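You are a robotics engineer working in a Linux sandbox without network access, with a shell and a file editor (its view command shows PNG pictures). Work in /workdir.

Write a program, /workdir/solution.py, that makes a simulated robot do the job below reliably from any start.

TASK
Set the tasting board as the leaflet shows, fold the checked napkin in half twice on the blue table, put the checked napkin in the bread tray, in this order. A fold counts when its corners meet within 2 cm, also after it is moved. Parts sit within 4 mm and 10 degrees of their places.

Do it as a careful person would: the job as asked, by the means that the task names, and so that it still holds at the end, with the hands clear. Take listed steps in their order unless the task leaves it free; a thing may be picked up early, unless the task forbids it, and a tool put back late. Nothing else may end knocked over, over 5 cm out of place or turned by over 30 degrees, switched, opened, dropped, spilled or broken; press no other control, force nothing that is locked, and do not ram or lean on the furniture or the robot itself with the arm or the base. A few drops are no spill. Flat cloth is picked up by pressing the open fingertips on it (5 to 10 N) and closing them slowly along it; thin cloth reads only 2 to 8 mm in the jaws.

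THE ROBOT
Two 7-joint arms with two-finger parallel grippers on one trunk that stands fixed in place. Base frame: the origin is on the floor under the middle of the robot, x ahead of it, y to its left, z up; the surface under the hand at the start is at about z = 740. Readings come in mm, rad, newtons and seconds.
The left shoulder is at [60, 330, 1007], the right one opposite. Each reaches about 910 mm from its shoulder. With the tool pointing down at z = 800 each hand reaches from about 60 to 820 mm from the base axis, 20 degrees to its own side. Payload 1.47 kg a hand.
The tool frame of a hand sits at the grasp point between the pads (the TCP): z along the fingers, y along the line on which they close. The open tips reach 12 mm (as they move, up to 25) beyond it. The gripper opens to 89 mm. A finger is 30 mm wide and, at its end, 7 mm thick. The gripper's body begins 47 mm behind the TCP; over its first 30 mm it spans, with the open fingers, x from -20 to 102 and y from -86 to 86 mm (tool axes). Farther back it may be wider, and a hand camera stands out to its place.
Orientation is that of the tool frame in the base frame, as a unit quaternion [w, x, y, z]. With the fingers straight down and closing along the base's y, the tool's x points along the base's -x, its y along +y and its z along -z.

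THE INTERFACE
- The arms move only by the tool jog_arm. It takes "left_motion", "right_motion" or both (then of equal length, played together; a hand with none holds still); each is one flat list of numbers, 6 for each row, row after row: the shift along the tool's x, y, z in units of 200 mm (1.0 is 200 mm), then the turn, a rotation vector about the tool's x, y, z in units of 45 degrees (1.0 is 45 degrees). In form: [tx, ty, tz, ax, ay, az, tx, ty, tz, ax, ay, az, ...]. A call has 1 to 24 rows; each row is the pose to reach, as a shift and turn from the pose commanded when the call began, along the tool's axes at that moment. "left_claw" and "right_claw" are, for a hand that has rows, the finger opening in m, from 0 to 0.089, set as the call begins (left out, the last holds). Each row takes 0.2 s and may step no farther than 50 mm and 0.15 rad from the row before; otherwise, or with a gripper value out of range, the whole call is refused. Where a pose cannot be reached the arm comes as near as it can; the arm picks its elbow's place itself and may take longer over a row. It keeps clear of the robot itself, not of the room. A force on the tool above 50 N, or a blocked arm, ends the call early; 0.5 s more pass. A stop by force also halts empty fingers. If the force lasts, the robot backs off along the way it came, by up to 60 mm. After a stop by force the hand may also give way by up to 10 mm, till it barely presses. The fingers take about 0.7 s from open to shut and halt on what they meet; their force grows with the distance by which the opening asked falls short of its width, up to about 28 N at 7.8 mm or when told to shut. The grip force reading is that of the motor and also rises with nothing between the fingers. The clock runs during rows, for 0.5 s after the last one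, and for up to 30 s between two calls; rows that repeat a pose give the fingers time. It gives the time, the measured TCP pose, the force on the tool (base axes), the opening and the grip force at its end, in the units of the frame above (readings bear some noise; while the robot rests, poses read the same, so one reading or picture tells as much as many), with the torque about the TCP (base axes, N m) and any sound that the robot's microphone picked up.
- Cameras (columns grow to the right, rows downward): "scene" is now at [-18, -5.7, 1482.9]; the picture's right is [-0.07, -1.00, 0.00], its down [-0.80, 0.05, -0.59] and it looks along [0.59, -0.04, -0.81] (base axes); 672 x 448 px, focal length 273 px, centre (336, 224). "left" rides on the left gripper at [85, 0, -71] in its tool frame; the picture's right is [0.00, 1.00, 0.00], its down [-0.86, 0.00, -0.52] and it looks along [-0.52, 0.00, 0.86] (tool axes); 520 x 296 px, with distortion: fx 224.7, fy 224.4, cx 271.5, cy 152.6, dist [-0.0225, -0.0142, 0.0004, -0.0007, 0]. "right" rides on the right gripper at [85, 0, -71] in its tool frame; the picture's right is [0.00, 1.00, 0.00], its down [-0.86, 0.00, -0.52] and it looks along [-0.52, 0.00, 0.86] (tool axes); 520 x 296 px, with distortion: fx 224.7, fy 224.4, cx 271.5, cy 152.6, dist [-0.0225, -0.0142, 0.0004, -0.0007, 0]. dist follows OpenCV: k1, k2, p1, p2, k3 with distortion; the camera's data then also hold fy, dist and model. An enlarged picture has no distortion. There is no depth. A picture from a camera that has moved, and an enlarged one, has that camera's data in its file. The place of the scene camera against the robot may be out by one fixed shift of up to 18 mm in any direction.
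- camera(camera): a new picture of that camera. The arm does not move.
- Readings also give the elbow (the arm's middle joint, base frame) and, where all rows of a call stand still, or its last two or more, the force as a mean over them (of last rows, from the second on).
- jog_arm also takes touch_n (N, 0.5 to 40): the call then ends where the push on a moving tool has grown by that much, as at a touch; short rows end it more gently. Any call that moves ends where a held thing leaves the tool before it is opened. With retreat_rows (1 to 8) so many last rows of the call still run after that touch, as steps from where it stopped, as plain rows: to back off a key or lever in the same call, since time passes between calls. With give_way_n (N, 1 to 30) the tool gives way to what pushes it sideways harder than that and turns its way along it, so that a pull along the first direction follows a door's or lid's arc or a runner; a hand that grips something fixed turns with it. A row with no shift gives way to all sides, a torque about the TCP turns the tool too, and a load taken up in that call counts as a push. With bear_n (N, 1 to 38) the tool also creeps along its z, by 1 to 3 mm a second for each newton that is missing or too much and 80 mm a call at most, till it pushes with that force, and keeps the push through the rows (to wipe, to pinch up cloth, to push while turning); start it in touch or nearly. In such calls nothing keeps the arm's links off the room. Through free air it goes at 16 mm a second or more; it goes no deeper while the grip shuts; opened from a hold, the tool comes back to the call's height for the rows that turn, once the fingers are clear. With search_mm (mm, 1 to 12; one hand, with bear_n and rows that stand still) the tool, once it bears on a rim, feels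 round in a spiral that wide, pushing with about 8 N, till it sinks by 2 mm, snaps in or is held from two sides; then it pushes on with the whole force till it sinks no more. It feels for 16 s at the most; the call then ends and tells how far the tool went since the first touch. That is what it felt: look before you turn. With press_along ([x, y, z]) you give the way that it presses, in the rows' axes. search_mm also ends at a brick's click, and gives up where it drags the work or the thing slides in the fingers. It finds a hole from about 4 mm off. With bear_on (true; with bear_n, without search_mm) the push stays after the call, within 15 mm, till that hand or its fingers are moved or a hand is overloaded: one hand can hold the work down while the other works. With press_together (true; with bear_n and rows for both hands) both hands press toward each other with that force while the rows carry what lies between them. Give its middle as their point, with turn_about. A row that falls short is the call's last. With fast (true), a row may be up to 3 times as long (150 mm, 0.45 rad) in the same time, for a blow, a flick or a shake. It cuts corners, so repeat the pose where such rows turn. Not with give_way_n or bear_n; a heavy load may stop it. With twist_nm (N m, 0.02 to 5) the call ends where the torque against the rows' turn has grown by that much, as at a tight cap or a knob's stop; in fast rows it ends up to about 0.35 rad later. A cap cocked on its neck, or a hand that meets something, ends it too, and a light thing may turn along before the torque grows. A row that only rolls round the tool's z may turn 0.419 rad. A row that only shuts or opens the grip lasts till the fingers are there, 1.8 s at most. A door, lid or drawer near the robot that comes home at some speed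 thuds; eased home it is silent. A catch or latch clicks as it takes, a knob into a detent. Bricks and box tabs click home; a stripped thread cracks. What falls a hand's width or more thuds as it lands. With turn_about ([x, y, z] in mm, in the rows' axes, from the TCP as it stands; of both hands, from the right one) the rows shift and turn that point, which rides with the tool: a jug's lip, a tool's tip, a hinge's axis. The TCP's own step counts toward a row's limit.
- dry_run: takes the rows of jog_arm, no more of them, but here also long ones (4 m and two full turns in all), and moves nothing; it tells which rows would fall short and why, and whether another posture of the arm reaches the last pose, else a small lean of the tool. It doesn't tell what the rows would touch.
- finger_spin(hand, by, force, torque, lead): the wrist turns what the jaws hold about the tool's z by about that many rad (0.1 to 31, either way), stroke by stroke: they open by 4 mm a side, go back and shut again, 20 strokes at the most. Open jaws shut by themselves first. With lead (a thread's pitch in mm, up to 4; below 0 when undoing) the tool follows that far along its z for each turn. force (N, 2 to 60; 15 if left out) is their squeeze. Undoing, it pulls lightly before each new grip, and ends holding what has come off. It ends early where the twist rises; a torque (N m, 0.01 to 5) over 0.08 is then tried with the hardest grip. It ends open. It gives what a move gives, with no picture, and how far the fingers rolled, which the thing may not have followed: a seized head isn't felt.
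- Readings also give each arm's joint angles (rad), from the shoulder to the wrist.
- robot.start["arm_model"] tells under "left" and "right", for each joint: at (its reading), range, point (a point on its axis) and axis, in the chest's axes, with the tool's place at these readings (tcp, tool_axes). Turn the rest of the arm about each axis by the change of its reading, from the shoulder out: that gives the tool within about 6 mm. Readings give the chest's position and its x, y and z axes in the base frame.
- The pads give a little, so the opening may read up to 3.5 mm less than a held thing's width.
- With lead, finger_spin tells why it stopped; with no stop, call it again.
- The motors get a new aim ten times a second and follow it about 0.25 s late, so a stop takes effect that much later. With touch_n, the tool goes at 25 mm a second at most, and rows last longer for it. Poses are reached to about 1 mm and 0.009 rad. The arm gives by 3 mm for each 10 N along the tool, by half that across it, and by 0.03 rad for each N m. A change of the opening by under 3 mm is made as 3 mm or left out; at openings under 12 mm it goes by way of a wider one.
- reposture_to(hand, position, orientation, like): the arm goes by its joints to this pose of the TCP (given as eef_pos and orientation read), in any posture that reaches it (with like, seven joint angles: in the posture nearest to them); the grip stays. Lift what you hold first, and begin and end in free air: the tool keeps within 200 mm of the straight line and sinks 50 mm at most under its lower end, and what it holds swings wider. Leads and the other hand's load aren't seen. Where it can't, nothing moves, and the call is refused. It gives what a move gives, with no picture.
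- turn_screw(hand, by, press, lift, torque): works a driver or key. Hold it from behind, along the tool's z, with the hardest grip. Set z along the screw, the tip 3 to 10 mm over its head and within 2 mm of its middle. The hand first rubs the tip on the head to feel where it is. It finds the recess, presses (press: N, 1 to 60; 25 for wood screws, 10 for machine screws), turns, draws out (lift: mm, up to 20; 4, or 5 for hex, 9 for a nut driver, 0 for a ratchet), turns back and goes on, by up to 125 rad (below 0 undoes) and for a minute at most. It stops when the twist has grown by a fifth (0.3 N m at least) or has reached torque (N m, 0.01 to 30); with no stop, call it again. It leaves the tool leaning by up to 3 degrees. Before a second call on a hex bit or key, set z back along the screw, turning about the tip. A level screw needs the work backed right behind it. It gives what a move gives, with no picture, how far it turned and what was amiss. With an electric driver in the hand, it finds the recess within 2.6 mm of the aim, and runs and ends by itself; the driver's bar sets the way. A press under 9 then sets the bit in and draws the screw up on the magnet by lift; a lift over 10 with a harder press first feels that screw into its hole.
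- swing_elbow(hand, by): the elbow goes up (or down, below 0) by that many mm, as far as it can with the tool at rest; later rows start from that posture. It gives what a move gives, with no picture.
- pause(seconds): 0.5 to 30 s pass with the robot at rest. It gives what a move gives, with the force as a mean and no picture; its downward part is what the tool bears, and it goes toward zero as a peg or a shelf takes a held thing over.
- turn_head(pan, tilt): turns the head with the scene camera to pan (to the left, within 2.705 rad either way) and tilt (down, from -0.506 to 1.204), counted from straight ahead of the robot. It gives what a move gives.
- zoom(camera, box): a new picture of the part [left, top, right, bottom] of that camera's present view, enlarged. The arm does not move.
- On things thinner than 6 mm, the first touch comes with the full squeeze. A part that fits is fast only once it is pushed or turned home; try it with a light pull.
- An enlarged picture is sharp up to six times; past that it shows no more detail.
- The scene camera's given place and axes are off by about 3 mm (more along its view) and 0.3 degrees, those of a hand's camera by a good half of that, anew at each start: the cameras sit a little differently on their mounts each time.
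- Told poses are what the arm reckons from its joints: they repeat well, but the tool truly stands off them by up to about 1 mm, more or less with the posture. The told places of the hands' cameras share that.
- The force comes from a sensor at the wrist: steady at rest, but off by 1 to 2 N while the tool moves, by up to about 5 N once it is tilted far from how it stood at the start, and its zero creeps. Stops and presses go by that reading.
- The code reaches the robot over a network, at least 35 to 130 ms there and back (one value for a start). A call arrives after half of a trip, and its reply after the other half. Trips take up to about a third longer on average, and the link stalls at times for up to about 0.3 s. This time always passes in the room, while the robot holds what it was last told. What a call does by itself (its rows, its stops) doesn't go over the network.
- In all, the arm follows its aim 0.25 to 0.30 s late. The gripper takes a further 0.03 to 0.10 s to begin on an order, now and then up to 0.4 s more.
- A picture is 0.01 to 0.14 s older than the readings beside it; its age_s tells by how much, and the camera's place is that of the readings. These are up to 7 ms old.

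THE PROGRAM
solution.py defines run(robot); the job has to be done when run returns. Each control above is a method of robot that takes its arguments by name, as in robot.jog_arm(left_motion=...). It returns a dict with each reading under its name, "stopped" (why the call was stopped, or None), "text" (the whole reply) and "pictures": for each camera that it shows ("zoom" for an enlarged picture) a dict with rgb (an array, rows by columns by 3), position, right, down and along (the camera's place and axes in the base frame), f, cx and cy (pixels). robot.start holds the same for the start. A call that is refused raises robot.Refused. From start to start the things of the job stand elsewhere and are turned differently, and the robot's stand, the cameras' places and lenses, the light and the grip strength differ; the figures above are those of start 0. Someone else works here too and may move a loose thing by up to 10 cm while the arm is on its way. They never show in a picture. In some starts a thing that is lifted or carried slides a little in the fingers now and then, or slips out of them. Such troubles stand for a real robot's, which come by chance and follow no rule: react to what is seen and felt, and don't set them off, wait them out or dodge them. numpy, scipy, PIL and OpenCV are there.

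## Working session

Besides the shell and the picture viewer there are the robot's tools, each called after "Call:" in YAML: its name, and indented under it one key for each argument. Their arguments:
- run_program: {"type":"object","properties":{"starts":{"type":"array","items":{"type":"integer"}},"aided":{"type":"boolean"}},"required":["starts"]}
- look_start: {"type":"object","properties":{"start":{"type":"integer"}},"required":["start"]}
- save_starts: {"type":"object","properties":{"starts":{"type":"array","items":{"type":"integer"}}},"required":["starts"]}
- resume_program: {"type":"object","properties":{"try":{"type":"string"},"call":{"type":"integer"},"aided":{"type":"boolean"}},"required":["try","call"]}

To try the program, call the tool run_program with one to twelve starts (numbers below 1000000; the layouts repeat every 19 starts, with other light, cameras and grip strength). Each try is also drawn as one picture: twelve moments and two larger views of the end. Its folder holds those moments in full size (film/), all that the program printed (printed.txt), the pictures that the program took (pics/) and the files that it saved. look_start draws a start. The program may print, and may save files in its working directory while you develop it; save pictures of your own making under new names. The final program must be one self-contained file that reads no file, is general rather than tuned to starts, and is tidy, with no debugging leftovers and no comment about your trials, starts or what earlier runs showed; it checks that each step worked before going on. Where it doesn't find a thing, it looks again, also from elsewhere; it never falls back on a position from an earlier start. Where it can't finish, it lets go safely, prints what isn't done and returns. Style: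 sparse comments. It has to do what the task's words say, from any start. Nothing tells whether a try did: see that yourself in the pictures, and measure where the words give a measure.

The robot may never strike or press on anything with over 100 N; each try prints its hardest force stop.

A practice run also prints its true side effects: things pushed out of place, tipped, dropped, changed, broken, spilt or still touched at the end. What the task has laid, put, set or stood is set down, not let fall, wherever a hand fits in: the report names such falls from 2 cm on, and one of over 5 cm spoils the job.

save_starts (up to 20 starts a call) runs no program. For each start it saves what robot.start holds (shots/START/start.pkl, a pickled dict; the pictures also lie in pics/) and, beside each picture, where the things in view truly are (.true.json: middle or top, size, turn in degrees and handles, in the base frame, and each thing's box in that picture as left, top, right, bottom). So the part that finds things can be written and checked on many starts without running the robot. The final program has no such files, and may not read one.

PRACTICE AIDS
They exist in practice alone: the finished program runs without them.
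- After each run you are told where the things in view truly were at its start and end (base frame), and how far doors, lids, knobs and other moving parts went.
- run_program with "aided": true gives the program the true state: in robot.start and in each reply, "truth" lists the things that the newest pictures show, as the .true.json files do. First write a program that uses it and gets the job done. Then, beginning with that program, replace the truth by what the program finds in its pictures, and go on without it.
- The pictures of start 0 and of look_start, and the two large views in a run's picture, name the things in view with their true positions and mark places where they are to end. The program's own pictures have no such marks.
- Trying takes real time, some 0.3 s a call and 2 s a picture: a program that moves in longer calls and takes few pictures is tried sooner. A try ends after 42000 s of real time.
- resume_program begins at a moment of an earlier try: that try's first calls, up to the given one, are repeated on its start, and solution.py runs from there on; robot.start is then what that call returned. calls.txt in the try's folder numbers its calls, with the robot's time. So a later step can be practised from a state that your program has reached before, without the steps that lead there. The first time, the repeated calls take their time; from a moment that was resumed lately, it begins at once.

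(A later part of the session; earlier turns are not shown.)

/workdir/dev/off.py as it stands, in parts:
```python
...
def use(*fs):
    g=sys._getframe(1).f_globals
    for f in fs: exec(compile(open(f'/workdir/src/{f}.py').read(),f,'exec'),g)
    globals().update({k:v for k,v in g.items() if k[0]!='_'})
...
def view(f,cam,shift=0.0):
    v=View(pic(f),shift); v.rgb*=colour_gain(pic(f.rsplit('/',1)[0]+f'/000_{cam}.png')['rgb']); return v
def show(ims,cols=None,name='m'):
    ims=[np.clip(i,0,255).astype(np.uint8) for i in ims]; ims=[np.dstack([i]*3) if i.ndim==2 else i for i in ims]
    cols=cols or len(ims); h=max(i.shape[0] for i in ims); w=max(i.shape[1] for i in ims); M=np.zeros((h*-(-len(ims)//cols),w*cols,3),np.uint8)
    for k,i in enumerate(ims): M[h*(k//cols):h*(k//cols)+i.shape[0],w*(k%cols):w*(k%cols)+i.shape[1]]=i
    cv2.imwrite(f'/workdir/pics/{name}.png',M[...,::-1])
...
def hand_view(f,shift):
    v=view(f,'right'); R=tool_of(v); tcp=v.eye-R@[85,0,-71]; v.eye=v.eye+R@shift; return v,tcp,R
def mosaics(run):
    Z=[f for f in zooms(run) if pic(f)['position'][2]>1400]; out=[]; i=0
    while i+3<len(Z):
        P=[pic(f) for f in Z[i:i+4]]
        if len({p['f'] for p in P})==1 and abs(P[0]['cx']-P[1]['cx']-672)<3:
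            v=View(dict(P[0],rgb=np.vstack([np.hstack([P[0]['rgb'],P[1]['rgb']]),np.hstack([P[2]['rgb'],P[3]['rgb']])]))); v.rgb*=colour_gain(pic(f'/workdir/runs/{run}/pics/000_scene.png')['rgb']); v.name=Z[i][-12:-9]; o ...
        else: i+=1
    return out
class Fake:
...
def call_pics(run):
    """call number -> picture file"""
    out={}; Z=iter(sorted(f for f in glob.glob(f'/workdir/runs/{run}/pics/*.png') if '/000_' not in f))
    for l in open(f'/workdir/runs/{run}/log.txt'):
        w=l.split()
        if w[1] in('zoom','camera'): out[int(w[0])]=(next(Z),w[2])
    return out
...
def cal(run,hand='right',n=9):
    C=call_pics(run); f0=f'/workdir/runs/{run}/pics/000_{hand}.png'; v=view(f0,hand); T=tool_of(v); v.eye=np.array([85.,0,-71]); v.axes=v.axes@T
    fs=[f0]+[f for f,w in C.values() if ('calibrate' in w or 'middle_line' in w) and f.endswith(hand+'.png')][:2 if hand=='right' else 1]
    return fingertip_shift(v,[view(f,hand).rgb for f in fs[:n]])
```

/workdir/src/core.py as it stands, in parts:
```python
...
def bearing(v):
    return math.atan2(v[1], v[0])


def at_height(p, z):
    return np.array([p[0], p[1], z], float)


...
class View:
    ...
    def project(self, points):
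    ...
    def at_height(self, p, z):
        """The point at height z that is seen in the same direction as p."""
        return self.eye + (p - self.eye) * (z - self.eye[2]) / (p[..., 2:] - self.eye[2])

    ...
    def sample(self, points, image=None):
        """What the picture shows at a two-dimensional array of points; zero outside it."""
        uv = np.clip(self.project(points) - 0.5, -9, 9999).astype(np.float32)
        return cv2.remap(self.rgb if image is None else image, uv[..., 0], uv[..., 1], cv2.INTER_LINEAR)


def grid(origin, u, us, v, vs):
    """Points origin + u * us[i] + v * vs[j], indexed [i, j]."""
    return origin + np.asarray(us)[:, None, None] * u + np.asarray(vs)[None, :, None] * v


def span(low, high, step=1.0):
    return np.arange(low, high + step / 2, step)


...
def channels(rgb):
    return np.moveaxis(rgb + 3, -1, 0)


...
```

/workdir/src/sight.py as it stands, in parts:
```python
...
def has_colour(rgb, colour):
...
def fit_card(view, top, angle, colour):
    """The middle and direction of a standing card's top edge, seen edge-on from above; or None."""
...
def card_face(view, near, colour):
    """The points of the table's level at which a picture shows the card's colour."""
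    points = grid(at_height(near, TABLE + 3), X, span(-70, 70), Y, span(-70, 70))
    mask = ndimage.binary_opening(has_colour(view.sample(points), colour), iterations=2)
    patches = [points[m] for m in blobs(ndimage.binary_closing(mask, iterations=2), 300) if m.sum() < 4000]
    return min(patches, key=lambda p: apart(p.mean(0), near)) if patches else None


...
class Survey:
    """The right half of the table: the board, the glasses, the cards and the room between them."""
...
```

Call:
run_program:
  starts: [134,137,138,139,140,141,142,143,144,145,146,147]

```text
start 134: the program ran to its end; ended at 540 s after 376 calls; force stops 0; side effects: none; picture: runs/125_start134/film.png
truly, at the start (base frame, mm): beer tasting board middle [581.0, -243.0, 751.0], turned -89.0 degrees; tasting glass middle [434.0, -136.0, 784.0], turned -58.0 degrees; wheat beer card middle [270.0, -308.0, 770.0], turned -90.0 degrees; tasting glass middle [343.0, -161.0, 784.0], turned 49.0 degrees; pale beer card middle [270.0, -176.0, 770.0], turned -90.0 degrees; tasting glass middle [436.0, -263.0, 784.0], turned 97.0 degrees; amber beer card middle [270.0, -374.0, 770.0], turned -90.0 degrees; tasting glass middle [471.0, -399.0, 784.0], turned -46.0 degrees; hoppy beer card middle [270.0, -242.0, 770.0], turned -90.0 degrees; checked napkin middle [396.0, 107.0, 740.0], its own corners [[216.0, 299.0, 741.0], [207.0, -63.0, 741.0], [567.0, -79.0, 741.0], [576.0, 284.0, 741.0]], 100% lying open; blue table top [545.0, 70.0, 740.0], turned -90.0 degrees; bread tray top [434.0, 472.0, 745.0], turned -92.0 degrees
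truly, at the end (base frame, mm): beer tasting board middle [581.0, -243.0, 751.0], turned -89.0 degrees; tasting glass middle [596.0, -133.0, 793.0], turned -58.0 degrees; wheat beer card middle [537.0, -136.0, 774.0], turned -89.0 degrees; tasting glass middle [597.0, -206.0, 793.0], turned 49.0 degrees; pale beer card middle [538.0, -208.0, 774.0], turned -89.0 degrees; tasting glass middle [598.0, -278.0, 793.0], turned 97.0 degrees; amber beer card middle [540.0, -281.0, 774.0], turned -89.0 degrees; tasting glass middle [600.0, -350.0, 793.0], turned -46.0 degrees; hoppy beer card middle [542.0, -352.0, 774.0], turned -89.0 degrees; checked napkin middle [432.0, 468.0, 748.0], its own corners [[523.0, 380.0, 747.0], [522.0, 384.0, 748.0], [526.0, 393.0, 750.0], [519.0, 391.0, 746.0]], 26% lying open; blue table top [545.0, 70.0, 740.0], turned -90.0 degrees; bread tray top [434.0, 472.0, 745.0], turned -92.0 degrees; bread tray middle [434.0, 472.0, 755.0], turned -92.0 degrees

start 137: the program ran to its end; ended at 544 s after 411 calls; force stops 0; side effects: none; picture: runs/125_start137/film.png
truly, at the start (base frame, mm): beer tasting board middle [598.0, -326.0, 751.0], turned -107.0 degrees; tasting glass middle [364.0, -201.0, 784.0], turned -99.0 degrees; wheat beer card middle [320.0, -358.0, 770.0], turned -90.0 degrees; tasting glass middle [454.0, -187.0, 784.0], turned -111.0 degrees; pale beer card middle [320.0, -226.0, 770.0], turned -90.0 degrees; tasting glass middle [405.0, -360.0, 784.0], turned 149.0 degrees; amber beer card middle [320.0, -424.0, 770.0], turned -90.0 degrees; tasting glass middle [523.0, -531.0, 784.0], turned 93.0 degrees; hoppy beer card middle [320.0, -292.0, 770.0], turned -90.0 degrees; checked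 napkin middle [475.0, 45.0, 740.0], its own corners [[291.0, 234.0, 741.0], [290.0, -129.0, 741.0], [650.0, -138.0, 741.0], [651.0, 226.0, 741.0]], 100% lying open; blue table top [595.0, 20.0, 740.0], turned -90.0 degrees; bread tray top [501.0, 438.0, 745.0], turned -75.0 degrees
truly, at the end (base frame, mm): beer tasting board middle [598.0, -326.0, 751.0], turned -107.0 degrees; tasting glass middle [623.0, -295.0, 793.0], turned -68.0 degrees; wheat beer card middle [589.0, -210.0, 774.0], turned -107.0 degrees; tasting glass middle [646.0, -226.0, 793.0], turned -110.0 degrees; pale beer card middle [569.0, -278.0, 774.0], turned -107.0 degrees; tasting glass middle [604.0, -364.0, 793.0], turned 149.0 degrees; amber beer card middle [548.0, -347.0, 774.0], turned -107.0 degrees; tasting glass middle [583.0, -434.0, 793.0], turned 93.0 degrees; hoppy beer card middle [527.0, -417.0, 774.0], turned -107.0 degrees; checked napkin middle [496.0, 435.0, 748.0], its own corners [[604.0, 366.0, 746.0], [593.0, 365.0, 748.0], [593.0, 369.0, 751.0], [603.0, 377.0, 746.0]], 27% lying open; blue table top [595.0, 20.0, 740.0], turned -90.0 degrees; bread tray top [501.0, 438.0, 745.0], turned -75.0 degrees; bread tray middle [501.0, 438.0, 755.0], turned -75.0 degrees; domed lid middle [480.0, 885.0, 748.0], turned -90.0 degrees

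start 138: the program ran to its end; ended at 642 s after 468 calls; force stops 0; side effects: none; picture: runs/125_start138/film.png
truly, at the start (base frame, mm): beer tasting board middle [687.0, -382.0, 751.0], turned -92.0 degrees; tasting glass middle [538.0, -322.0, 784.0], turned -2.0 degrees; wheat beer card middle [370.0, -408.0, 770.0], turned -90.0 degrees; tasting glass middle [393.0, -593.0, 784.0], turned -136.0 degrees; pale beer card middle [370.0, -276.0, 770.0], turned -90.0 degrees; tasting glass middle [430.0, -224.0, 784.0], turned 31.0 degrees; amber beer card middle [370.0, -474.0, 770.0], turned -90.0 degrees; tasting glass middle [450.0, -400.0, 784.0], turned -139.0 degrees; hoppy beer card middle [370.0, -342.0, 770.0], turned -90.0 degrees; checked napkin middle [525.0, -5.0, 740.0], its own corners [[341.0, 184.0, 741.0], [339.0, -179.0, 741.0], [700.0, -188.0, 741.0], [701.0, 176.0, 741.0]], 100% lying open; blue table top [645.0, -30.0, 740.0], turned -90.0 degrees; bread tray top [602.0, 342.0, 745.0], turned -102.0 degrees; leaflet middle [864.0, -331.0, 873.0], turned -90.0 degrees
truly, at the end (base frame, mm): beer tasting board middle [687.0, -382.0, 751.0], turned -92.0 degrees; tasting glass middle [705.0, -346.0, 793.0], turned -2.0 degrees; wheat beer card middle [649.0, -272.0, 774.0], turned 88.0 degrees; tasting glass middle [700.0, -489.0, 793.0], turned -136.0 degrees; pale beer card middle [647.0, -344.0, 774.0], turned -92.0 degrees; tasting glass middle [708.0, -273.0, 793.0], turned 31.0 degrees; amber beer card middle [644.0, -416.0, 774.0], turned -92.0 degrees; tasting glass middle [703.0, -418.0, 793.0], turned -139.0 degrees; hoppy beer card middle [641.0, -488.0, 774.0], turned -92.0 degrees; checked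 napkin middle [595.0, 343.0, 748.0], its own corners [[661.0, 233.0, 747.0], [653.0, 237.0, 748.0], [657.0, 245.0, 752.0], [663.0, 242.0, 746.0]], 27% lying open; blue table top [645.0, -30.0, 740.0], turned -90.0 degrees; bread tray top [602.0, 342.0, 745.0], turned -102.0 degrees; domed lid middle [530.0, 835.0, 748.0], turned -90.0 degrees
an arm was stopped: stopped in row 10 (right hand): the held thing left the tool; the commanded pose is now the measured one; trying again
an arm was stopped: stopped in row 9 (right hand): the held thing left the tool; the commanded pose is now the measured one; trying again

start 139: the program ran to its end; ended at 566 s after 402 calls; force stops 1, the hardest at 50 N; side effects: none; picture: runs/125_start139/film.png
truly, at the start (base frame, mm): beer tasting board middle [534.0, -564.0, 751.0], turned -7.0 degrees; tasting glass middle [562.0, -429.0, 784.0], turned 4.0 degrees; wheat beer card middle [320.0, -458.0, 770.0], turned -90.0 degrees; tasting glass middle [243.0, -266.0, 784.0], turned -96.0 degrees; pale beer card middle [320.0, -326.0, 770.0], turned -90.0 degrees; tasting glass middle [271.0, -533.0, 784.0], turned 89.0 degrees; amber beer card middle [320.0, -524.0, 770.0], turned -90.0 degrees; tasting glass middle [387.0, -284.0, 784.0], turned -137.0 degrees; hoppy beer card middle [320.0, -392.0, 770.0], turned -90.0 degrees; checked napkin middle [438.0, -51.0, 740.0], its own corners [[256.0, 139.0, 741.0], [251.0, -223.0, 741.0], [611.0, -235.0, 741.0], [616.0, 128.0, 741.0]], 100% lying open; blue table top [595.0, -80.0, 740.0], turned -90.0 degrees; bread tray top [493.0, 343.0, 745.0], turned -83.0 degrees
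truly, at the end (base frame, mm): beer tasting board middle [534.0, -564.0, 751.0], turned -7.0 degrees; tasting glass middle [573.0, -553.0, 793.0], turned 5.0 degrees; wheat beer card middle [422.0, -593.0, 774.0], turned -7.0 degrees; tasting glass middle [644.0, -563.0, 793.0], turned -95.0 degrees; pale beer card middle [493.0, -602.0, 774.0], turned -7.0 degrees; tasting glass middle [430.0, -536.0, 793.0], turned 89.0 degrees; amber beer card middle [320.0, -524.0, 770.0], turned -90.0 degrees; tasting glass middle [501.0, -544.0, 793.0], turned -138.0 degrees; hoppy beer card middle [320.0, -392.0, 770.0], turned -90.0 degrees; checked napkin middle [438.0, -51.0, 740.0], its own corners [[256.0, 139.0, 741.0], [251.0, -223.0, 741.0], [611.0, -235.0, 741.0], [616.0, 128.0, 741.0]], 100% lying open; blue table top [595.0, -80.0, 740.0], turned -90.0 degrees; bread tray top [493.0, 343.0, 745.0], turned -83.0 degrees; domed lid middle [480.0, 785.0, 748.0], turned -90.0 degrees; strawberry tiramisu cup middle [480.0, 875.0, 770.0], turned -50.0 degrees; bread tray middle [493.0, 343.0, 755.0], turned -83.0 degrees; domed lid middle [570.0, 785.0, 748.0], turned -90.0 degrees
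the red card is not where it was; trying again
the red card is not where it was; trying again
the red card is not where it was; trying again
the red card is not where it was; trying again
Stopped: the red card is not where it was. Not done: set the tasting board, fold the napkin, put the napkin in the tray.

start 140: the program ran to its end; ended at 501 s after 369 calls; force stops 0; side effects: none; picture: runs/125_start140/film.png
truly, at the start (base frame, mm): beer tasting board middle [686.0, -250.0, 751.0], turned -87.0 degrees; tasting glass middle [541.0, -137.0, 784.0], turned 119.0 degrees; wheat beer card middle [370.0, -308.0, 770.0], turned -90.0 degrees; tasting glass middle [467.0, -220.0, 784.0], turned 8.0 degrees; pale beer card middle [370.0, -175.0, 770.0], turned -90.0 degrees; tasting glass middle [556.0, -398.0, 784.0], turned 128.0 degrees; amber beer card middle [370.0, -374.0, 770.0], turned -90.0 degrees; tasting glass middle [412.0, -475.0, 784.0], turned 50.0 degrees; hoppy beer card middle [370.0, -242.0, 770.0], turned -90.0 degrees; checked napkin middle [555.0, 101.0, 740.0], its own corners [[361.0, 279.0, 741.0], [380.0, -83.0, 741.0], [740.0, -71.0, 741.0], [720.0, 292.0, 741.0]], 100% lying open; blue table top [645.0, 70.0, 740.0], turned -90.0 degrees; bread tray top [496.0, 450.0, 745.0], turned -105.0 degrees; leaflet middle [879.0, -274.0, 873.0], turned -94.0 degrees
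truly, at the end (base frame, mm): beer tasting board middle [686.0, -249.0, 751.0], turned -87.0 degrees; tasting glass middle [697.0, -140.0, 793.0], turned 119.0 degrees; wheat beer card middle [638.0, -143.0, 774.0], turned -87.0 degrees; tasting glass middle [701.0, -212.0, 793.0], turned 8.0 degrees; pale beer card middle [642.0, -215.0, 774.0], turned -87.0 degrees; tasting glass middle [709.0, -355.0, 793.0], turned 128.0 degrees; amber beer card middle [646.0, -287.0, 774.0], turned -87.0 degrees; tasting glass middle [705.0, -283.0, 793.0], turned 49.0 degrees; hoppy beer card middle [650.0, -359.0, 774.0], turned -87.0 degrees; checked napkin middle [492.0, 451.0, 748.0], its own corners [[555.0, 341.0, 747.0], [551.0, 345.0, 748.0], [555.0, 351.0, 753.0], [553.0, 346.0, 746.0]], 26% lying open; blue table top [645.0, 70.0, 740.0], turned -90.0 degrees; bread tray top [496.0, 450.0, 745.0], turned -105.0 degrees; bread tray middle [496.0, 450.0, 755.0], turned -105.0 degrees

start 141: the program ran to its end; ended at 520 s after 370 calls; force stops 0; side effects: none; picture: runs/125_start141/film.png
truly, at the start (base frame, mm): beer tasting board middle [627.0, -309.0, 751.0], turned -86.0 degrees; tasting glass middle [380.0, -339.0, 784.0], turned -169.0 degrees; wheat beer card middle [320.0, -358.0, 770.0], turned -90.0 degrees; tasting glass middle [456.0, -457.0, 784.0], turned -77.0 degrees; pale beer card middle [320.0, -226.0, 770.0], turned -90.0 degrees; tasting glass middle [506.0, -342.0, 784.0], turned -175.0 degrees; amber beer card middle [320.0, -424.0, 770.0], turned -90.0 degrees; tasting glass middle [262.0, -256.0, 784.0], turned 85.0 degrees; hoppy beer card middle [320.0, -292.0, 770.0], turned -90.0 degrees; checked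 napkin middle [497.0, 40.0, 740.0], its own corners [[319.0, 234.0, 741.0], [306.0, -128.0, 741.0], [666.0, -148.0, 741.0], [679.0, 215.0, 741.0]], 100% lying open; blue table top [595.0, 20.0, 740.0], turned -90.0 degrees; bread tray top [574.0, 402.0, 745.0], turned -87.0 degrees
truly, at the end (base frame, mm): beer tasting board middle [628.0, -309.0, 751.0], turned -86.0 degrees; tasting glass middle [642.0, -272.0, 793.0], turned -169.0 degrees; wheat beer card middle [578.0, -204.0, 774.0], turned -86.0 degrees; tasting glass middle [652.0, -415.0, 793.0], turned -76.0 degrees; pale beer card middle [583.0, -276.0, 774.0], turned -86.0 degrees; tasting glass middle [646.0, -343.0, 793.0], turned -174.0 degrees; amber beer card middle [588.0, -349.0, 774.0], turned -86.0 degrees; tasting glass middle [636.0, -199.0, 793.0], turned 36.0 degrees; hoppy beer card middle [594.0, -420.0, 774.0], turned -86.0 degrees; checked napkin middle [565.0, 403.0, 748.0], its own corners [[655.0, 312.0, 747.0], [645.0, 314.0, 748.0], [649.0, 320.0, 752.0], [654.0, 322.0, 746.0]], 27% lying open; blue table top [595.0, 20.0, 740.0], turned -90.0 degrees; bread tray top [574.0, 402.0, 745.0], turned -87.0 degrees; domed lid middle [480.0, 885.0, 748.0], turned -90.0 degrees; bread tray middle [574.0, 402.0, 755.0], turned -87.0 degrees

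start 142: the program ran to its end; ended at 584 s after 395 calls; force stops 0; side effects: none; picture: runs/125_start142/film.png
truly, at the start (base frame, mm): beer tasting board middle [585.0, -340.0, 751.0], turned 85.0 degrees; tasting glass middle [462.0, -175.0, 784.0], turned 168.0 degrees; wheat beer card middle [270.0, -308.0, 770.0], turned -90.0 degrees; tasting glass middle [337.0, -490.0, 784.0], turned -4.0 degrees; pale beer card middle [270.0, -176.0, 770.0], turned -90.0 degrees; tasting glass middle [335.0, -360.0, 784.0], turned 42.0 degrees; amber beer card middle [270.0, -374.0, 770.0], turned -90.0 degrees; tasting glass middle [440.0, -444.0, 784.0], turned 89.0 degrees; hoppy beer card middle [270.0, -242.0, 770.0], turned -90.0 degrees; checked napkin middle [441.0, 81.0, 740.0], its own corners [[286.0, 294.0, 741.0], [233.0, -65.0, 741.0], [588.0, -124.0, 741.0], [641.0, 235.0, 741.0]], 100% lying open; blue table top [545.0, 70.0, 740.0], turned -90.0 degrees; bread tray top [476.0, 452.0, 745.0], turned -82.0 degrees; leaflet middle [770.0, -222.0, 873.0], turned -89.0 degrees
truly, at the end (base frame, mm): beer tasting board middle [585.0, -340.0, 751.0], turned 85.0 degrees; tasting glass middle [579.0, -229.0, 793.0], turned 167.0 degrees; wheat beer card middle [617.0, -451.0, 774.0], turned 85.0 degrees; tasting glass middle [573.0, -301.0, 793.0], turned -4.0 degrees; pale beer card middle [624.0, -380.0, 774.0], turned 85.0 degrees; tasting glass middle [566.0, -373.0, 793.0], turned 41.0 degrees; amber beer card middle [631.0, -308.0, 774.0], turned 85.0 degrees; tasting glass middle [559.0, -446.0, 793.0], turned 88.0 degrees; hoppy beer card middle [637.0, -236.0, 774.0], turned 85.0 degrees; checked napkin middle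 [465.0, 450.0, 749.0], its own corners [[572.0, 383.0, 747.0], [570.0, 382.0, 747.0], [573.0, 394.0, 751.0], [565.0, 396.0, 746.0]], 26% lying open; blue table top [545.0, 70.0, 740.0], turned -90.0 degrees; bread tray top [476.0, 452.0, 745.0], turned -82.0 degrees; bread tray middle [476.0, 452.0, 755.0], turned -82.0 degrees

start 143: the program ran to its end; ended at 539 s after 393 calls; force stops 0; side effects: none; picture: runs/125_start143/film.png
truly, at the start (base frame, mm): beer tasting board middle [666.0, -297.0, 751.0], turned -101.0 degrees; tasting glass middle [515.0, -176.0, 784.0], turned 23.0 degrees; wheat beer card middle [370.0, -308.0, 770.0], turned -90.0 degrees; tasting glass middle [321.0, -152.0, 784.0], turned -11.0 degrees; pale beer card middle [370.0, -175.0, 770.0], turned -90.0 degrees; tasting glass middle [496.0, -290.0, 784.0], turned -99.0 degrees; amber beer card middle [370.0, -374.0, 770.0], turned -90.0 degrees; tasting glass middle [429.0, -403.0, 784.0], turned 141.0 degrees; hoppy beer card middle [370.0, -242.0, 770.0], turned -90.0 degrees; checked napkin middle [547.0, 102.0, 740.0], its own corners [[366.0, 293.0, 741.0], [360.0, -70.0, 741.0], [719.0, -83.0, 741.0], [725.0, 281.0, 741.0]], 100% lying open; blue table top [645.0, 70.0, 740.0], turned -90.0 degrees; bread tray top [477.0, 481.0, 745.0], turned -110.0 degrees; bread tray middle [477.0, 481.0, 755.0], turned -110.0 degrees
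truly, at the end (base frame, mm): beer tasting board middle [666.0, -297.0, 751.0], turned -101.0 degrees; tasting glass middle [703.0, -193.0, 793.0], turned 34.0 degrees; wheat beer card middle [645.0, -183.0, 774.0], turned -101.0 degrees; tasting glass middle [689.0, -264.0, 793.0], turned -60.0 degrees; pale beer card middle [632.0, -255.0, 774.0], turned -101.0 degrees; tasting glass middle [676.0, -336.0, 793.0], turned -100.0 degrees; amber beer card middle [619.0, -326.0, 774.0], turned -101.0 degrees; tasting glass middle [662.0, -405.0, 793.0], turned 139.0 degrees; hoppy beer card middle [606.0, -395.0, 774.0], turned -101.0 degrees; checked napkin middle [466.0, 492.0, 749.0], its own corners [[524.0, 378.0, 747.0], [523.0, 388.0, 748.0], [527.0, 390.0, 751.0], [522.0, 386.0, 746.0]], 26% lying open; blue table top [645.0, 70.0, 740.0], turned -90.0 degrees; bread tray top [477.0, 481.0, 745.0], turned -110.0 degrees; bread tray middle [477.0, 481.0, 755.0], turned -110.0 degrees
an arm was stopped: stopped in row 11 (right hand): the held thing left the tool; the commanded pose is now the measured one; trying again

start 144: the program ran to its end; ended at 517 s after 373 calls; force stops 0; side effects: none; picture: runs/125_start144/film.png
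truly, at the start (base frame, mm): beer tasting board middle [638.0, -420.0, 751.0], turned -88.0 degrees; tasting glass middle [423.0, -342.0, 784.0], turned 39.0 degrees; wheat beer card middle [320.0, -458.0, 770.0], turned -90.0 degrees; tasting glass middle [270.0, -293.0, 784.0], turned 65.0 degrees; pale beer card middle [320.0, -326.0, 770.0], turned -90.0 degrees; tasting glass middle [250.0, -419.0, 784.0], turned -108.0 degrees; amber beer card middle [320.0, -524.0, 770.0], turned -90.0 degrees; tasting glass middle [407.0, -505.0, 784.0], turned 98.0 degrees; hoppy beer card middle [320.0, -392.0, 770.0], turned -90.0 degrees; checked napkin middle [496.0, -57.0, 740.0], its own corners [[314.0, 133.0, 741.0], [309.0, -230.0, 741.0], [669.0, -241.0, 741.0], [673.0, 122.0, 741.0]], 100% lying open; blue table top [595.0, -80.0, 740.0], turned -90.0 degrees; bread tray top [525.0, 330.0, 745.0], turned -78.0 degrees; bread tray middle [525.0, 330.0, 755.0], turned -78.0 degrees
truly, at the end (base frame, mm): beer tasting board middle [638.0, -420.0, 751.0], turned -88.0 degrees; tasting glass middle [650.0, -310.0, 793.0], turned 39.0 degrees; wheat beer card middle [592.0, -313.0, 774.0], turned -88.0 degrees; tasting glass middle [652.0, -382.0, 793.0], turned 25.0 degrees; pale beer card middle [595.0, -386.0, 774.0], turned -88.0 degrees; tasting glass middle [655.0, -454.0, 793.0], turned -108.0 degrees; amber beer card middle [600.0, -458.0, 774.0], turned -88.0 degrees; tasting glass middle [657.0, -526.0, 793.0], turned 97.0 degrees; hoppy beer card middle [600.0, -529.0, 774.0], turned -88.0 degrees; checked napkin middle [515.0, 327.0, 748.0], its own corners [[615.0, 245.0, 747.0], [611.0, 247.0, 748.0], [618.0, 275.0, 749.0], [612.0, 257.0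, 746.0]], 26% lying open; blue table top [595.0, -80.0, 740.0], turned -90.0 degrees; bread tray top [525.0, 330.0, 745.0], turned -78.0 degrees; domed lid middle [480.0, 785.0, 748.0], turned -90.0 degrees; domed lid middle [570.0, 785.0, 748.0], turned -90.0 degrees; bread tray middle [525.0, 330.0, 755.0], turned -78.0 degrees

start 145: the program ran to its end; ended at 704 s after 480 calls; force stops 0; side effects: none; picture: runs/125_start145/film.png
truly, at the start (base frame, mm): beer tasting board middle [602.0, -334.0, 751.0], turned 88.0 degrees; tasting glass middle [427.0, -155.0, 784.0], turned 2.0 degrees; wheat beer card middle [320.0, -308.0, 770.0], turned -90.0 degrees; tasting glass middle [471.0, -327.0, 784.0], turned 115.0 degrees; pale beer card middle [320.0, -176.0, 770.0], turned -90.0 degrees; tasting glass middle [422.0, -235.0, 784.0], turned -71.0 degrees; amber beer card middle [320.0, -374.0, 770.0], turned -90.0 degrees; tasting glass middle [437.0, -491.0, 784.0], turned 147.0 degrees; hoppy beer card middle [320.0, -242.0, 770.0], turned -90.0 degrees; checked napkin middle [449.0, 94.0, 740.0], its own corners [[266.0, 283.0, 741.0], [263.0, -79.0, 741.0], [623.0, -89.0, 741.0], [626.0, 274.0, 741.0]], 100% lying open; blue table top [595.0, 70.0, 740.0], turned -90.0 degrees; bread tray top [488.0, 428.0, 745.0], turned -92.0 degrees; bread tray middle [488.0, 428.0, 755.0], turned -92.0 degrees
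truly, at the end (base frame, mm): beer tasting board middle [602.0, -334.0, 751.0], turned 88.0 degrees; tasting glass middle [586.0, -370.0, 793.0], turned 2.0 degrees; wheat beer card middle [640.0, -443.0, 774.0], turned 88.0 degrees; tasting glass middle [588.0, -297.0, 793.0], turned 114.0 degrees; pale beer card middle [643.0, -371.0, 774.0], turned -92.0 degrees; tasting glass middle [591.0, -225.0, 793.0], turned -71.0 degrees; amber beer card middle [646.0, -300.0, 774.0], turned 88.0 degrees; tasting glass middle [581.0, -441.0, 793.0], turned 148.0 degrees; hoppy beer card middle [649.0, -228.0, 774.0], turned 88.0 degrees; checked napkin middle [487.0, 430.0, 748.0], its own corners [[586.0, 348.0, 747.0], [578.0, 348.0, 748.0], [584.0, 358.0, 750.0], [583.0, 361.0, 746.0]], 26% lying open; blue table top [595.0, 70.0, 740.0], turned -90.0 degrees; bread tray top [488.0, 428.0, 745.0], turned -92.0 degrees; bread tray middle [488.0, 428.0, 755.0], turned -92.0 degrees
the glass is not where it was; trying again
an arm was stopped: stopped in row 15 (right hand): the held thing left the tool; the commanded pose is now the measured one; trying again

start 146: the program ran to its end; ended at 386 s after 289 calls; force stops 0; side effects: none; picture: runs/125_start146/film.png
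truly, at the start (base frame, mm): beer tasting board middle [720.0, -357.0, 751.0], turned 90.0 degrees; tasting glass middle [601.0, -241.0, 784.0], turned 94.0 degrees; wheat beer card middle [420.0, -308.0, 770.0], turned -90.0 degrees; tasting glass middle [556.0, -419.0, 784.0], turned 150.0 degrees; pale beer card middle [420.0, -175.0, 770.0], turned -90.0 degrees; tasting glass middle [369.0, -139.0, 784.0], turned 109.0 degrees; amber beer card middle [420.0, -374.0, 770.0], turned -90.0 degrees; tasting glass middle [541.0, -335.0, 784.0], turned 166.0 degrees; hoppy beer card middle [420.0, -242.0, 770.0], turned -90.0 degrees; checked napkin middle [585.0, 50.0, 740.0], its own corners [[402.0, 240.0, 741.0], [399.0, -123.0, 741.0], [759.0, -133.0, 741.0], [762.0, 230.0, 741.0]], 100% lying open; blue table top [695.0, 70.0, 740.0], turned -90.0 degrees; bread tray top [612.0, 435.0, 745.0], turned -103.0 degrees; bread tray middle [612.0, 435.0, 755.0], turned -103.0 degrees
truly, at the end (base frame, mm): beer tasting board middle [720.0, -357.0, 751.0], turned 90.0 degrees; tasting glass middle [702.0, -248.0, 793.0], turned 94.0 degrees; wheat beer card middle [424.0, -310.0, 775.0], turned -92.0 degrees; tasting glass middle [703.0, -393.0, 793.0], turned 150.0 degrees; pale beer card middle [420.0, -175.0, 770.0], turned -90.0 degrees; tasting glass middle [704.0, -464.0, 793.0], turned 69.0 degrees; amber beer card middle [420.0, -374.0, 770.0], turned -90.0 degrees; tasting glass middle [704.0, -321.0, 793.0], turned 166.0 degrees; hoppy beer card middle [420.0, -242.0, 770.0], turned -90.0 degrees; checked napkin middle [585.0, 50.0, 740.0], its own corners [[402.0, 240.0, 741.0], [399.0, -123.0, 741.0], [759.0, -133.0, 741.0], [762.0, 230.0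, 741.0]], 100% lying open; blue table top [695.0, 70.0, 740.0], turned -90.0 degrees; bread tray top [612.0, 435.0, 745.0], turned -103.0 degrees; bread tray middle [612.0, 435.0, 755.0], turned -103.0 degrees
an arm was stopped: stopped in row 5 (right hand): the held thing left the tool; the commanded pose is now the measured one; trying again
the white card is not where it was; trying again
the white card is not where it was; trying again
the white card is not where it was; trying again
Stopped: the white card is not where it was. Not done: set the tasting board, fold the napkin, put the napkin in the tray.

start 147: the program ran to its end; ended at 562 s after 392 calls; force stops 0; side effects: none; picture: runs/125_start147/film.png
truly, at the start (base frame, mm): beer tasting board middle [657.0, -221.0, 751.0], turned -80.0 degrees; tasting glass middle [494.0, -111.0, 784.0], turned 54.0 degrees; wheat beer card middle [370.0, -258.0, 770.0], turned -90.0 degrees; tasting glass middle [312.0, -174.0, 784.0], turned -94.0 degrees; pale beer card middle [370.0, -125.0, 770.0], turned -90.0 degrees; tasting glass middle [333.0, -453.0, 784.0], turned 179.0 degrees; amber beer card middle [370.0, -324.0, 770.0], turned -90.0 degrees; tasting glass middle [489.0, -415.0, 784.0], turned -59.0 degrees; hoppy beer card middle [370.0, -192.0, 770.0], turned -90.0 degrees; checked napkin middle [507.0, 146.0, 740.0], its own corners [[312.0, 323.0, 741.0], [333.0, -39.0, 741.0], [693.0, -25.0, 741.0], [671.0, 338.0, 741.0]], 100% lying open; blue table top [645.0, 120.0, 740.0], turned -90.0 degrees; bread tray top [541.0, 522.0, 745.0], turned -97.0 degrees; bread tray middle [541.0, 522.0, 755.0], turned -97.0 degrees
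truly, at the end (base frame, mm): beer tasting board middle [657.0, -221.0, 751.0], turned -80.0 degrees; tasting glass middle [654.0, -111.0, 793.0], turned 54.0 degrees; wheat beer card middle [596.0, -122.0, 774.0], turned -80.0 degrees; tasting glass middle [667.0, -181.0, 793.0], turned -144.0 degrees; pale beer card middle [610.0, -193.0, 774.0], turned -80.0 degrees; tasting glass middle [680.0, -255.0, 793.0], turned 178.0 degrees; amber beer card middle [622.0, -263.0, 774.0], turned -80.0 degrees; tasting glass middle [693.0, -323.0, 793.0], turned -59.0 degrees; hoppy beer card middle [636.0, -334.0, 774.0], turned -80.0 degrees; checked napkin middle [530.0, 524.0, 749.0], its own corners [[603.0, 422.0, 747.0], [598.0, 419.0, 747.0], [611.0, 435.0, 749.0], [602.0, 436.0, 746.0]], 25% lying open; blue table top [645.0, 120.0, 740.0], turned -90.0 degrees; bread tray top [541.0, 522.0, 745.0], turned -97.0 degrees; bread tray middle [541.0, 522.0, 755.0], turned -97.0 degrees
```

```bash
cd /workdir
grep -n "STOP" runs/125_start139/log.txt | grep -v "press_down" | cut -c1-175 | cut -d: -f2-; awk 'NR>=196 && NR<=232' runs/125_start139/log.txt | cut -c1-130; echo; grep -n "STOP" runs/125_start146/log.txt | grep -v "press_down" | cut -c1-175 | cut -d: -f2-
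```

```text
146 jog_ar drag_card<lay_card_ready<pick_card<place_card | r [309.5, -465.3, 811.7] F[0.4, 0.3, 1.6] w0.0 STOP stopped in row 2 (right hand): the force on the tool changed
170 jog_ar drag_card<lay_card_ready<pick_card<place_card | r [354.4, -457.1, 767.5] F[0.2, -0.2, 1.7] w0.0 STOP stopped in row 3 (right hand): the force on the tool change
176 jog_ar drag_card<lay_card_ready<pick_card<place_card | r [388.5, -450.3, 767.6] F[0.4, 0.3, 2.0] w0.0 STOP stopped in row 6 (right hand): the force on the tool passed 
185 jog_ar touch_down<grip_edges<move_card<lay_card_ready | r [391.1, -449.5, 761.0] F[0.8, 0.0, 1.5] w60.0 STOP stopped in row 1 (right hand): the force on the tool chang
201 jog_ar touch_down<grip_edges<move_card<lay_card_ready | r [477.6, -292.0, 762.4] F[0.5, -0.2, 1.3] w54.1 STOP stopped in row 1 (right hand): the force on the tool chan
217 jog_ar touch_down<grip_edges<stand_card<pick_card | r [478.7, -278.5, 764.8] F[0.8, 0.0, 2.0] w54.1 STOP stopped in row 1 (right hand): the force on the tool changed b
222 jog_ar stand_card<pick_card<place_card<set_board | r [479.1, -315.1, 775.9] F[0.0, 0.7, 0.3] w44.0 STOP stopped in row 7 (right hand): the force on the tool changed by
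196 zoom look<look_at_card<lay_card_ready<pick_card
197 jog_ar rise<travel<move_card<lay_card_ready | r [439.7, -291.2, 914.4] F[0.5, 0.1, 0.4] w54.1
198 jog_ar travel<move_card<lay_card_ready<pick_card | r [477.2, -291.4, 915.3] F[0.4, -0.1, 0.2] w54.1
199 jog_ar grip_edges<move_card<lay_card_ready<pick_card | r [476.1, -291.7, 811.5] F[0.3, -0.3, 0.1] w54.1
200 jog_ar touch_down<grip_edges<move_card<lay_card_ready | r [477.6, -292.0, 774.6] F[0.3, 0.0, 0.3] w54.1
201 jog_ar touch_down<grip_edges<move_card<lay_card_ready | r [477.6, -292.0, 762.4] F[0.5, -0.2, 1.3] w54.1 STOP stopped in row 1
202 jog_ar grip_edges<move_card<lay_card_ready<pick_card | r [477.7, -292.0, 762.3] F[0.5, -0.4, 2.9] w54.1
203 jog_ar grip_edges<move_card<lay_card_ready<pick_card | r [477.6, -292.0, 762.4] F[0.7, -0.2, 0.9] w54.1
204 jog_ar grip<grip_edges<move_card<lay_card_ready | r [477.9, -291.7, 763.8] F[-0.1, 0.0, 3.1] w44.0
205 jog_ar move_card<lay_card_ready<pick_card<place_card | r [480.3, -290.1, 794.9] F[0.6, 0.2, 0.3] w44.0
206 jog_ar move_card<lay_card_ready<pick_card<place_card | r [479.1, -290.2, 764.2] F[0.5, 0.3, 0.2] w44.0
207 jog_ar grip<move_card<lay_card_ready<pick_card | r [479.0, -290.2, 764.2] F[0.5, 0.3, 0.4] w54.1
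208 jog_ar rise<travel<look_at_card<lay_card_ready | r [479.5, -290.1, 915.0] F[0.6, 0.4, 0.3] w54.1
209 jog_ar travel<look_at_card<lay_card_ready<pick_card | r [479.8, -290.0, 915.3] F[0.3, 0.0, 0.5] w54.1
210 jog_ar look_at_card<lay_card_ready<pick_card<place_card | r [438.5, -290.2, 879.8] F[0.5, 0.0, 0.4] w54.1
211 zoom look<look_at_card<lay_card_ready<pick_card
212 jog_ar rise<travel<stand_card<pick_card | r [437.7, -290.2, 915.0] F[0.6, 0.0, 0.3] w54.1
213 jog_ar travel<stand_card<pick_card<place_card | r [479.7, -290.5, 915.3] F[0.3, 0.3, 0.2] w54.1
214 jog_ar stand_card<pick_card<place_card<set_board | r [478.2, -277.9, 892.9] F[1.4, -0.1, 1.1] w54.1
215 jog_ar grip_edges<stand_card<pick_card<place_card | r [478.1, -278.2, 812.7] F[1.3, 0.2, 1.1] w54.1
216 jog_ar touch_down<grip_edges<stand_card<pick_card | r [478.1, -278.3, 774.3] F[1.6, 0.0, 1.0] w54.1
217 jog_ar touch_down<grip_edges<stand_card<pick_card | r [478.7, -278.5, 764.8] F[0.8, 0.0, 2.0] w54.1 STOP stopped in row 1 (rig
218 jog_ar grip_edges<stand_card<pick_card<place_card | r [478.8, -278.7, 764.8] F[1.1, -0.2, 1.4] w54.1
219 jog_ar grip_edges<stand_card<pick_card<place_card | r [478.8, -278.6, 764.9] F[1.2, -0.1, 1.2] w54.1
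220 jog_ar grip<grip_edges<stand_card<pick_card | r [478.9, -278.4, 766.1] F[0.9, -0.1, 3.7] w44.0
221 jog_ar stand_card<pick_card<place_card<set_board | r [478.4, -315.8, 789.4] F[0.1, 0.5, -0.3] w44.0
222 jog_ar stand_card<pick_card<place_card<set_board | r [479.1, -315.1, 775.9] F[0.0, 0.7, 0.3] w44.0 STOP stopped in row 7 (righ
223 jog_ar stand_card<pick_card<place_card<set_board | r [479.2, -315.0, 775.8] F[0.8, 0.9, 2.4] w44.0
224 jog_ar grip<stand_card<pick_card<place_card | r [478.6, -314.6, 774.5] F[0.2, 0.3, -0.2] w56.0
225 jog_ar stand_card<pick_card<place_card<set_board | r [478.8, -314.5, 844.4] F[0.2, 0.4, -0.4] w56.0
226 jog_ar rise<travel<find_standing_card<pick_card | r [478.8, -315.3, 915.2] F[0.5, 0.1, 0.6] w56.0
227 jog_ar travel<find_standing_card<pick_card<place_card | r [478.6, -289.4, 914.9] F[0.6, 0.0, 0.3] w22.1
228 jog_ar find_standing_card<pick_card<place_card<set_board | r [477.7, -290.8, 869.9] F[0.4, 0.2, 0.4] w22.1
229 zoom look<find_standing_card<pick_card<place_card
230 jog_ar find_standing_card<pick_card<place_card<set_board | r [479.2, -292.0, 845.1] F[0.5, 0.1, 0.4] w22.1
231 zoom look<find_standing_card<pick_card<place_card
232 jog_ar settle<pick_card<place_card<set_board | r [479.5, -292.2, 825.8] F[0.5, 0.2, 0.4] w22.1

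170 jog_ar carry_along<place_card<set_board | r [440.0, -309.6, 833.9] F[0.0, -0.5, 0.1] w0.0 STOP stopped in row 5 (right hand): the held thing left the tool; the comma
```

```bash
cd /workdir && awk 'NR>=128 && NR<=148 || NR>=169 && NR<=177' runs/125_start139/log.txt | cut -c1-120; cat > /tmp/a.py <<'E'
import sys; sys.path.insert(0,'/workdir/dev')
from off import *
use('core','cloth','sight','board')
run='125_start139'; C=call_pics(run); print(cal(run))
ks=[k for k,(f,w) in C.items() if 'find_standing' in w or 'look_at_card' in w]; print(ks)
ims=[cv2.resize(view(C[k][0],'right').rgb,(390,222)) for k in ks[:4]+[k for k in ks if k>280][:4]]
b=None
for v in mosaics(run)[5:9]:
    S=Survey(Fake(v),b); b=S.board; print(v.name,{c:(p[:2].round().tolist(),round(a,1)) for c,(p,a) in S.cards.items()},S.rack[[0,-1],:2].round().tolist())
    uv=v.project(np.array([320,-430,760.])).astype(int); ims.append(v.rgb[uv[1]-111:uv[1]+111,uv[0]-195:uv[0]+195])
show(ims,4)
E
python3 /tmp/a.py
```

```text
128 zoom look<release_glass<place_glass<set_board
129 jog_ar park<__init__<survey<set_board | r [259.4, -600.5, 960.3] F[0.9, 0.2, 0.5] w76.0
130 repost park<__init__<survey<set_board
131 zoom look<__init__<survey<set_board
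132 zoom look<__init__<survey<set_board
133 zoom look<__init__<survey<set_board
134 zoom look<__init__<survey<set_board
135 jog_ar rise<travel<find_standing_card<pick_card | r [259.8, -600.1, 959.5] F[0.6, 0.0, 0.4] w76.0
136 jog_ar travel<find_standing_card<pick_card<place_card | r [316.9, -456.8, 914.8] F[0.5, 0.1, 0.4] w21.6
137 jog_ar find_standing_card<pick_card<place_card<set_board | r [315.9, -457.1, 870.5] F[0.5, 0.1, 0.4] w21.6
138 zoom look<find_standing_card<pick_card<place_card
139 jog_ar rise<travel<look_at_card<lay_card_ready | r [315.6, -457.0, 915.5] F[0.7, -0.1, 0.3] w21.6
140 jog_ar travel<look_at_card<lay_card_ready<pick_card | r [316.4, -457.8, 914.2] F[0.4, -0.1, 0.5] w53.6
141 jog_ar look_at_card<lay_card_ready<pick_card<place_card | r [277.2, -466.5, 879.9] F[0.7, 0.1, 0.7] w53.6
142 zoom look<look_at_card<lay_card_ready<pick_card
143 jog_ar rise<travel<drag_card<lay_card_ready | r [277.5, -467.6, 916.1] F[0.6, 0.2, 0.5] w53.6
144 jog_ar travel<drag_card<lay_card_ready<pick_card | r [309.2, -464.1, 914.3] F[0.3, 0.0, 0.7] w0.0
145 jog_ar drag_card<lay_card_ready<pick_card<place_card | r [307.2, -465.0, 868.3] F[0.5, -0.2, 0.6] w0.0
146 jog_ar drag_card<lay_card_ready<pick_card<place_card | r [309.5, -465.3, 811.7] F[0.4, 0.3, 1.6] w0.0 STOP stopped i
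147 jog_ar drag_card<lay_card_ready<pick_card<place_card | r [307.9, -464.7, 811.9] F[0.7, 0.4, 3.4] w0.0
148 jog_ar drag_card<lay_card_ready<pick_card<place_card | r [312.7, -463.5, 811.8] F[0.5, -1.9, 3.5] w0.0
169 jog_ar drag_card<lay_card_ready<pick_card<place_card | r [352.9, -456.7, 868.8] F[0.1, 0.2, 0.4] w0.0
170 jog_ar drag_card<lay_card_ready<pick_card<place_card | r [354.4, -457.1, 767.5] F[0.2, -0.2, 1.7] w0.0 STOP stopped 
171 jog_ar drag_card<lay_card_ready<pick_card<place_card | r [354.3, -456.8, 767.5] F[0.9, 0.2, 3.4] w0.0
172 jog_ar drag_card<lay_card_ready<pick_card<place_card | r [355.5, -457.8, 767.4] F[-0.1, -0.6, 3.6] w0.0
173 jog_ar drag_card<lay_card_ready<pick_card<place_card | r [360.7, -458.9, 767.3] F[-0.4, 0.5, 3.8] w0.0
174 jog_ar drag_card<lay_card_ready<pick_card<place_card | r [369.9, -459.5, 767.2] F[-0.5, 0.4, 4.0] w0.0
175 jog_ar drag_card<lay_card_ready<pick_card<place_card | r [380.4, -457.3, 767.4] F[-0.4, 0.1, 4.1] w0.0
176 jog_ar drag_card<lay_card_ready<pick_card<place_card | r [388.5, -450.3, 767.6] F[0.4, 0.3, 2.0] w0.0 STOP stopped i
177 jog_ar rise<travel<look_at_card<lay_card_ready | r [388.2, -450.5, 915.1] F[0.4, 0.2, 0.7] w0.0
(array([-2.48061216, -0.55105731,  3.6143252 ]), np.float64(0.7758620689655172))
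[138, 142, 162, 166, 180, 196, 211, 229, 231, 268, 270, 311, 315, 331, 335, 352, 356, 372, 376, 393, 397]
154 {'red': ([331.0, -549.0], 1.2), 'green': ([326.0, -406.0], 1.6), 'yellow': ([326.0, -340.0], 1.6), 'white': ([327.0, -474.0], 1.7)} [[326.0, -578.0], [323.0, -308.0]]
298 {'red': ([332.0, -558.0], -2.4), 'green': ([326.0, -406.0], 1.6), 'yellow': ([326.0, -340.0], 1.6), 'white': ([430.0, -615.0], 2.7)} [[328.0, -576.0], [323.0, -306.0]]
344 {'red': ([332.0, -556.0], -2.4), 'green': ([326.0, -406.0], 1.6), 'yellow': ([518.0, -629.0], -2.5), 'white': ([433.0, -614.0], 2.8)} [[326.0, -576.0], [326.0, -306.0]]
359 {'red': ([333.0, -557.0], -2.3), 'green': ([326.0, -406.0], 1.6), 'yellow': ([518.0, -629.0], -2.5), 'white': ([433.0, -615.0], 2.7)} [[326.0, -576.0], [326.0, -306.0]]
```

View /workdir/pics/m.png

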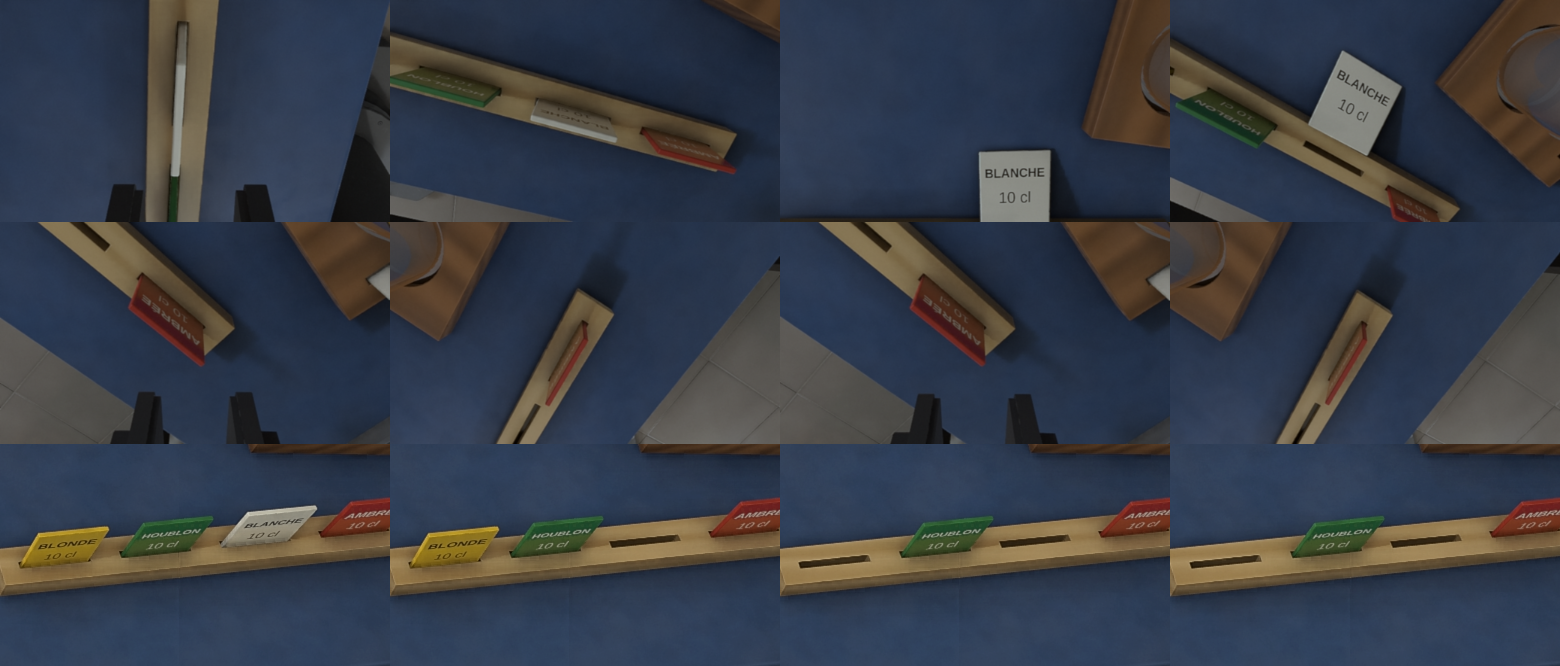

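```bash
cd /workdir && cat > /tmp/a.py <<'E'
import sys; sys.path.insert(0,'/workdir/dev')
from off import *
use('core','cloth','sight','board')
run='125_start139'; C=call_pics(run); sh=cal(run)[0]
v,tcp,T=hand_view(C[138][0],sh); top=np.array([316.,-457,795.])
print(fit_card(v,top,bearing(-T[:,0]),'white'),bearing(-T[:,0]))
t=np.array([320.,-458,795]); f=card_face(v,v.at_height(t,743),'white'); print(None if f is None else len(f))
print(v.sample(grid(t,X,span(-12,12,3),Y,[0]))[:,0].round().tolist())
ims=[v.rgb,has_colour(v.rgb,'white')*255.]
m=mosaics(run)[7]; uv=m.project(np.array([326,-540,770.])).astype(int); c=m.rgb[uv[1]-50:uv[1]+48,uv[0]-87:uv[0]+86]
r,g,b=channels(c)
ims+=[cv2.resize(x,None,fx=3,fy=3) for x in (c,has_colour(c,'red')*255.,(r/g-1)*150)]
show(ims,3)
E
python3 /tmp/a.py
```

```text
(array([ 319.83660187, -458.75124695,  795.        ]), np.float64(1.5756707287625544)) 1.6316664488312165
1145
[[44.0, 53.0, 68.0], [124.0, 111.0, 86.0], [123.0, 110.0, 85.0], [122.0, 109.0, 85.0], [147.0, 150.0, 144.0], [94.0, 78.0, 57.0], [107.0, 95.0, 72.0], [112.0, 100.0, 76.0], [41.0, 49.0, 65.0]]
```

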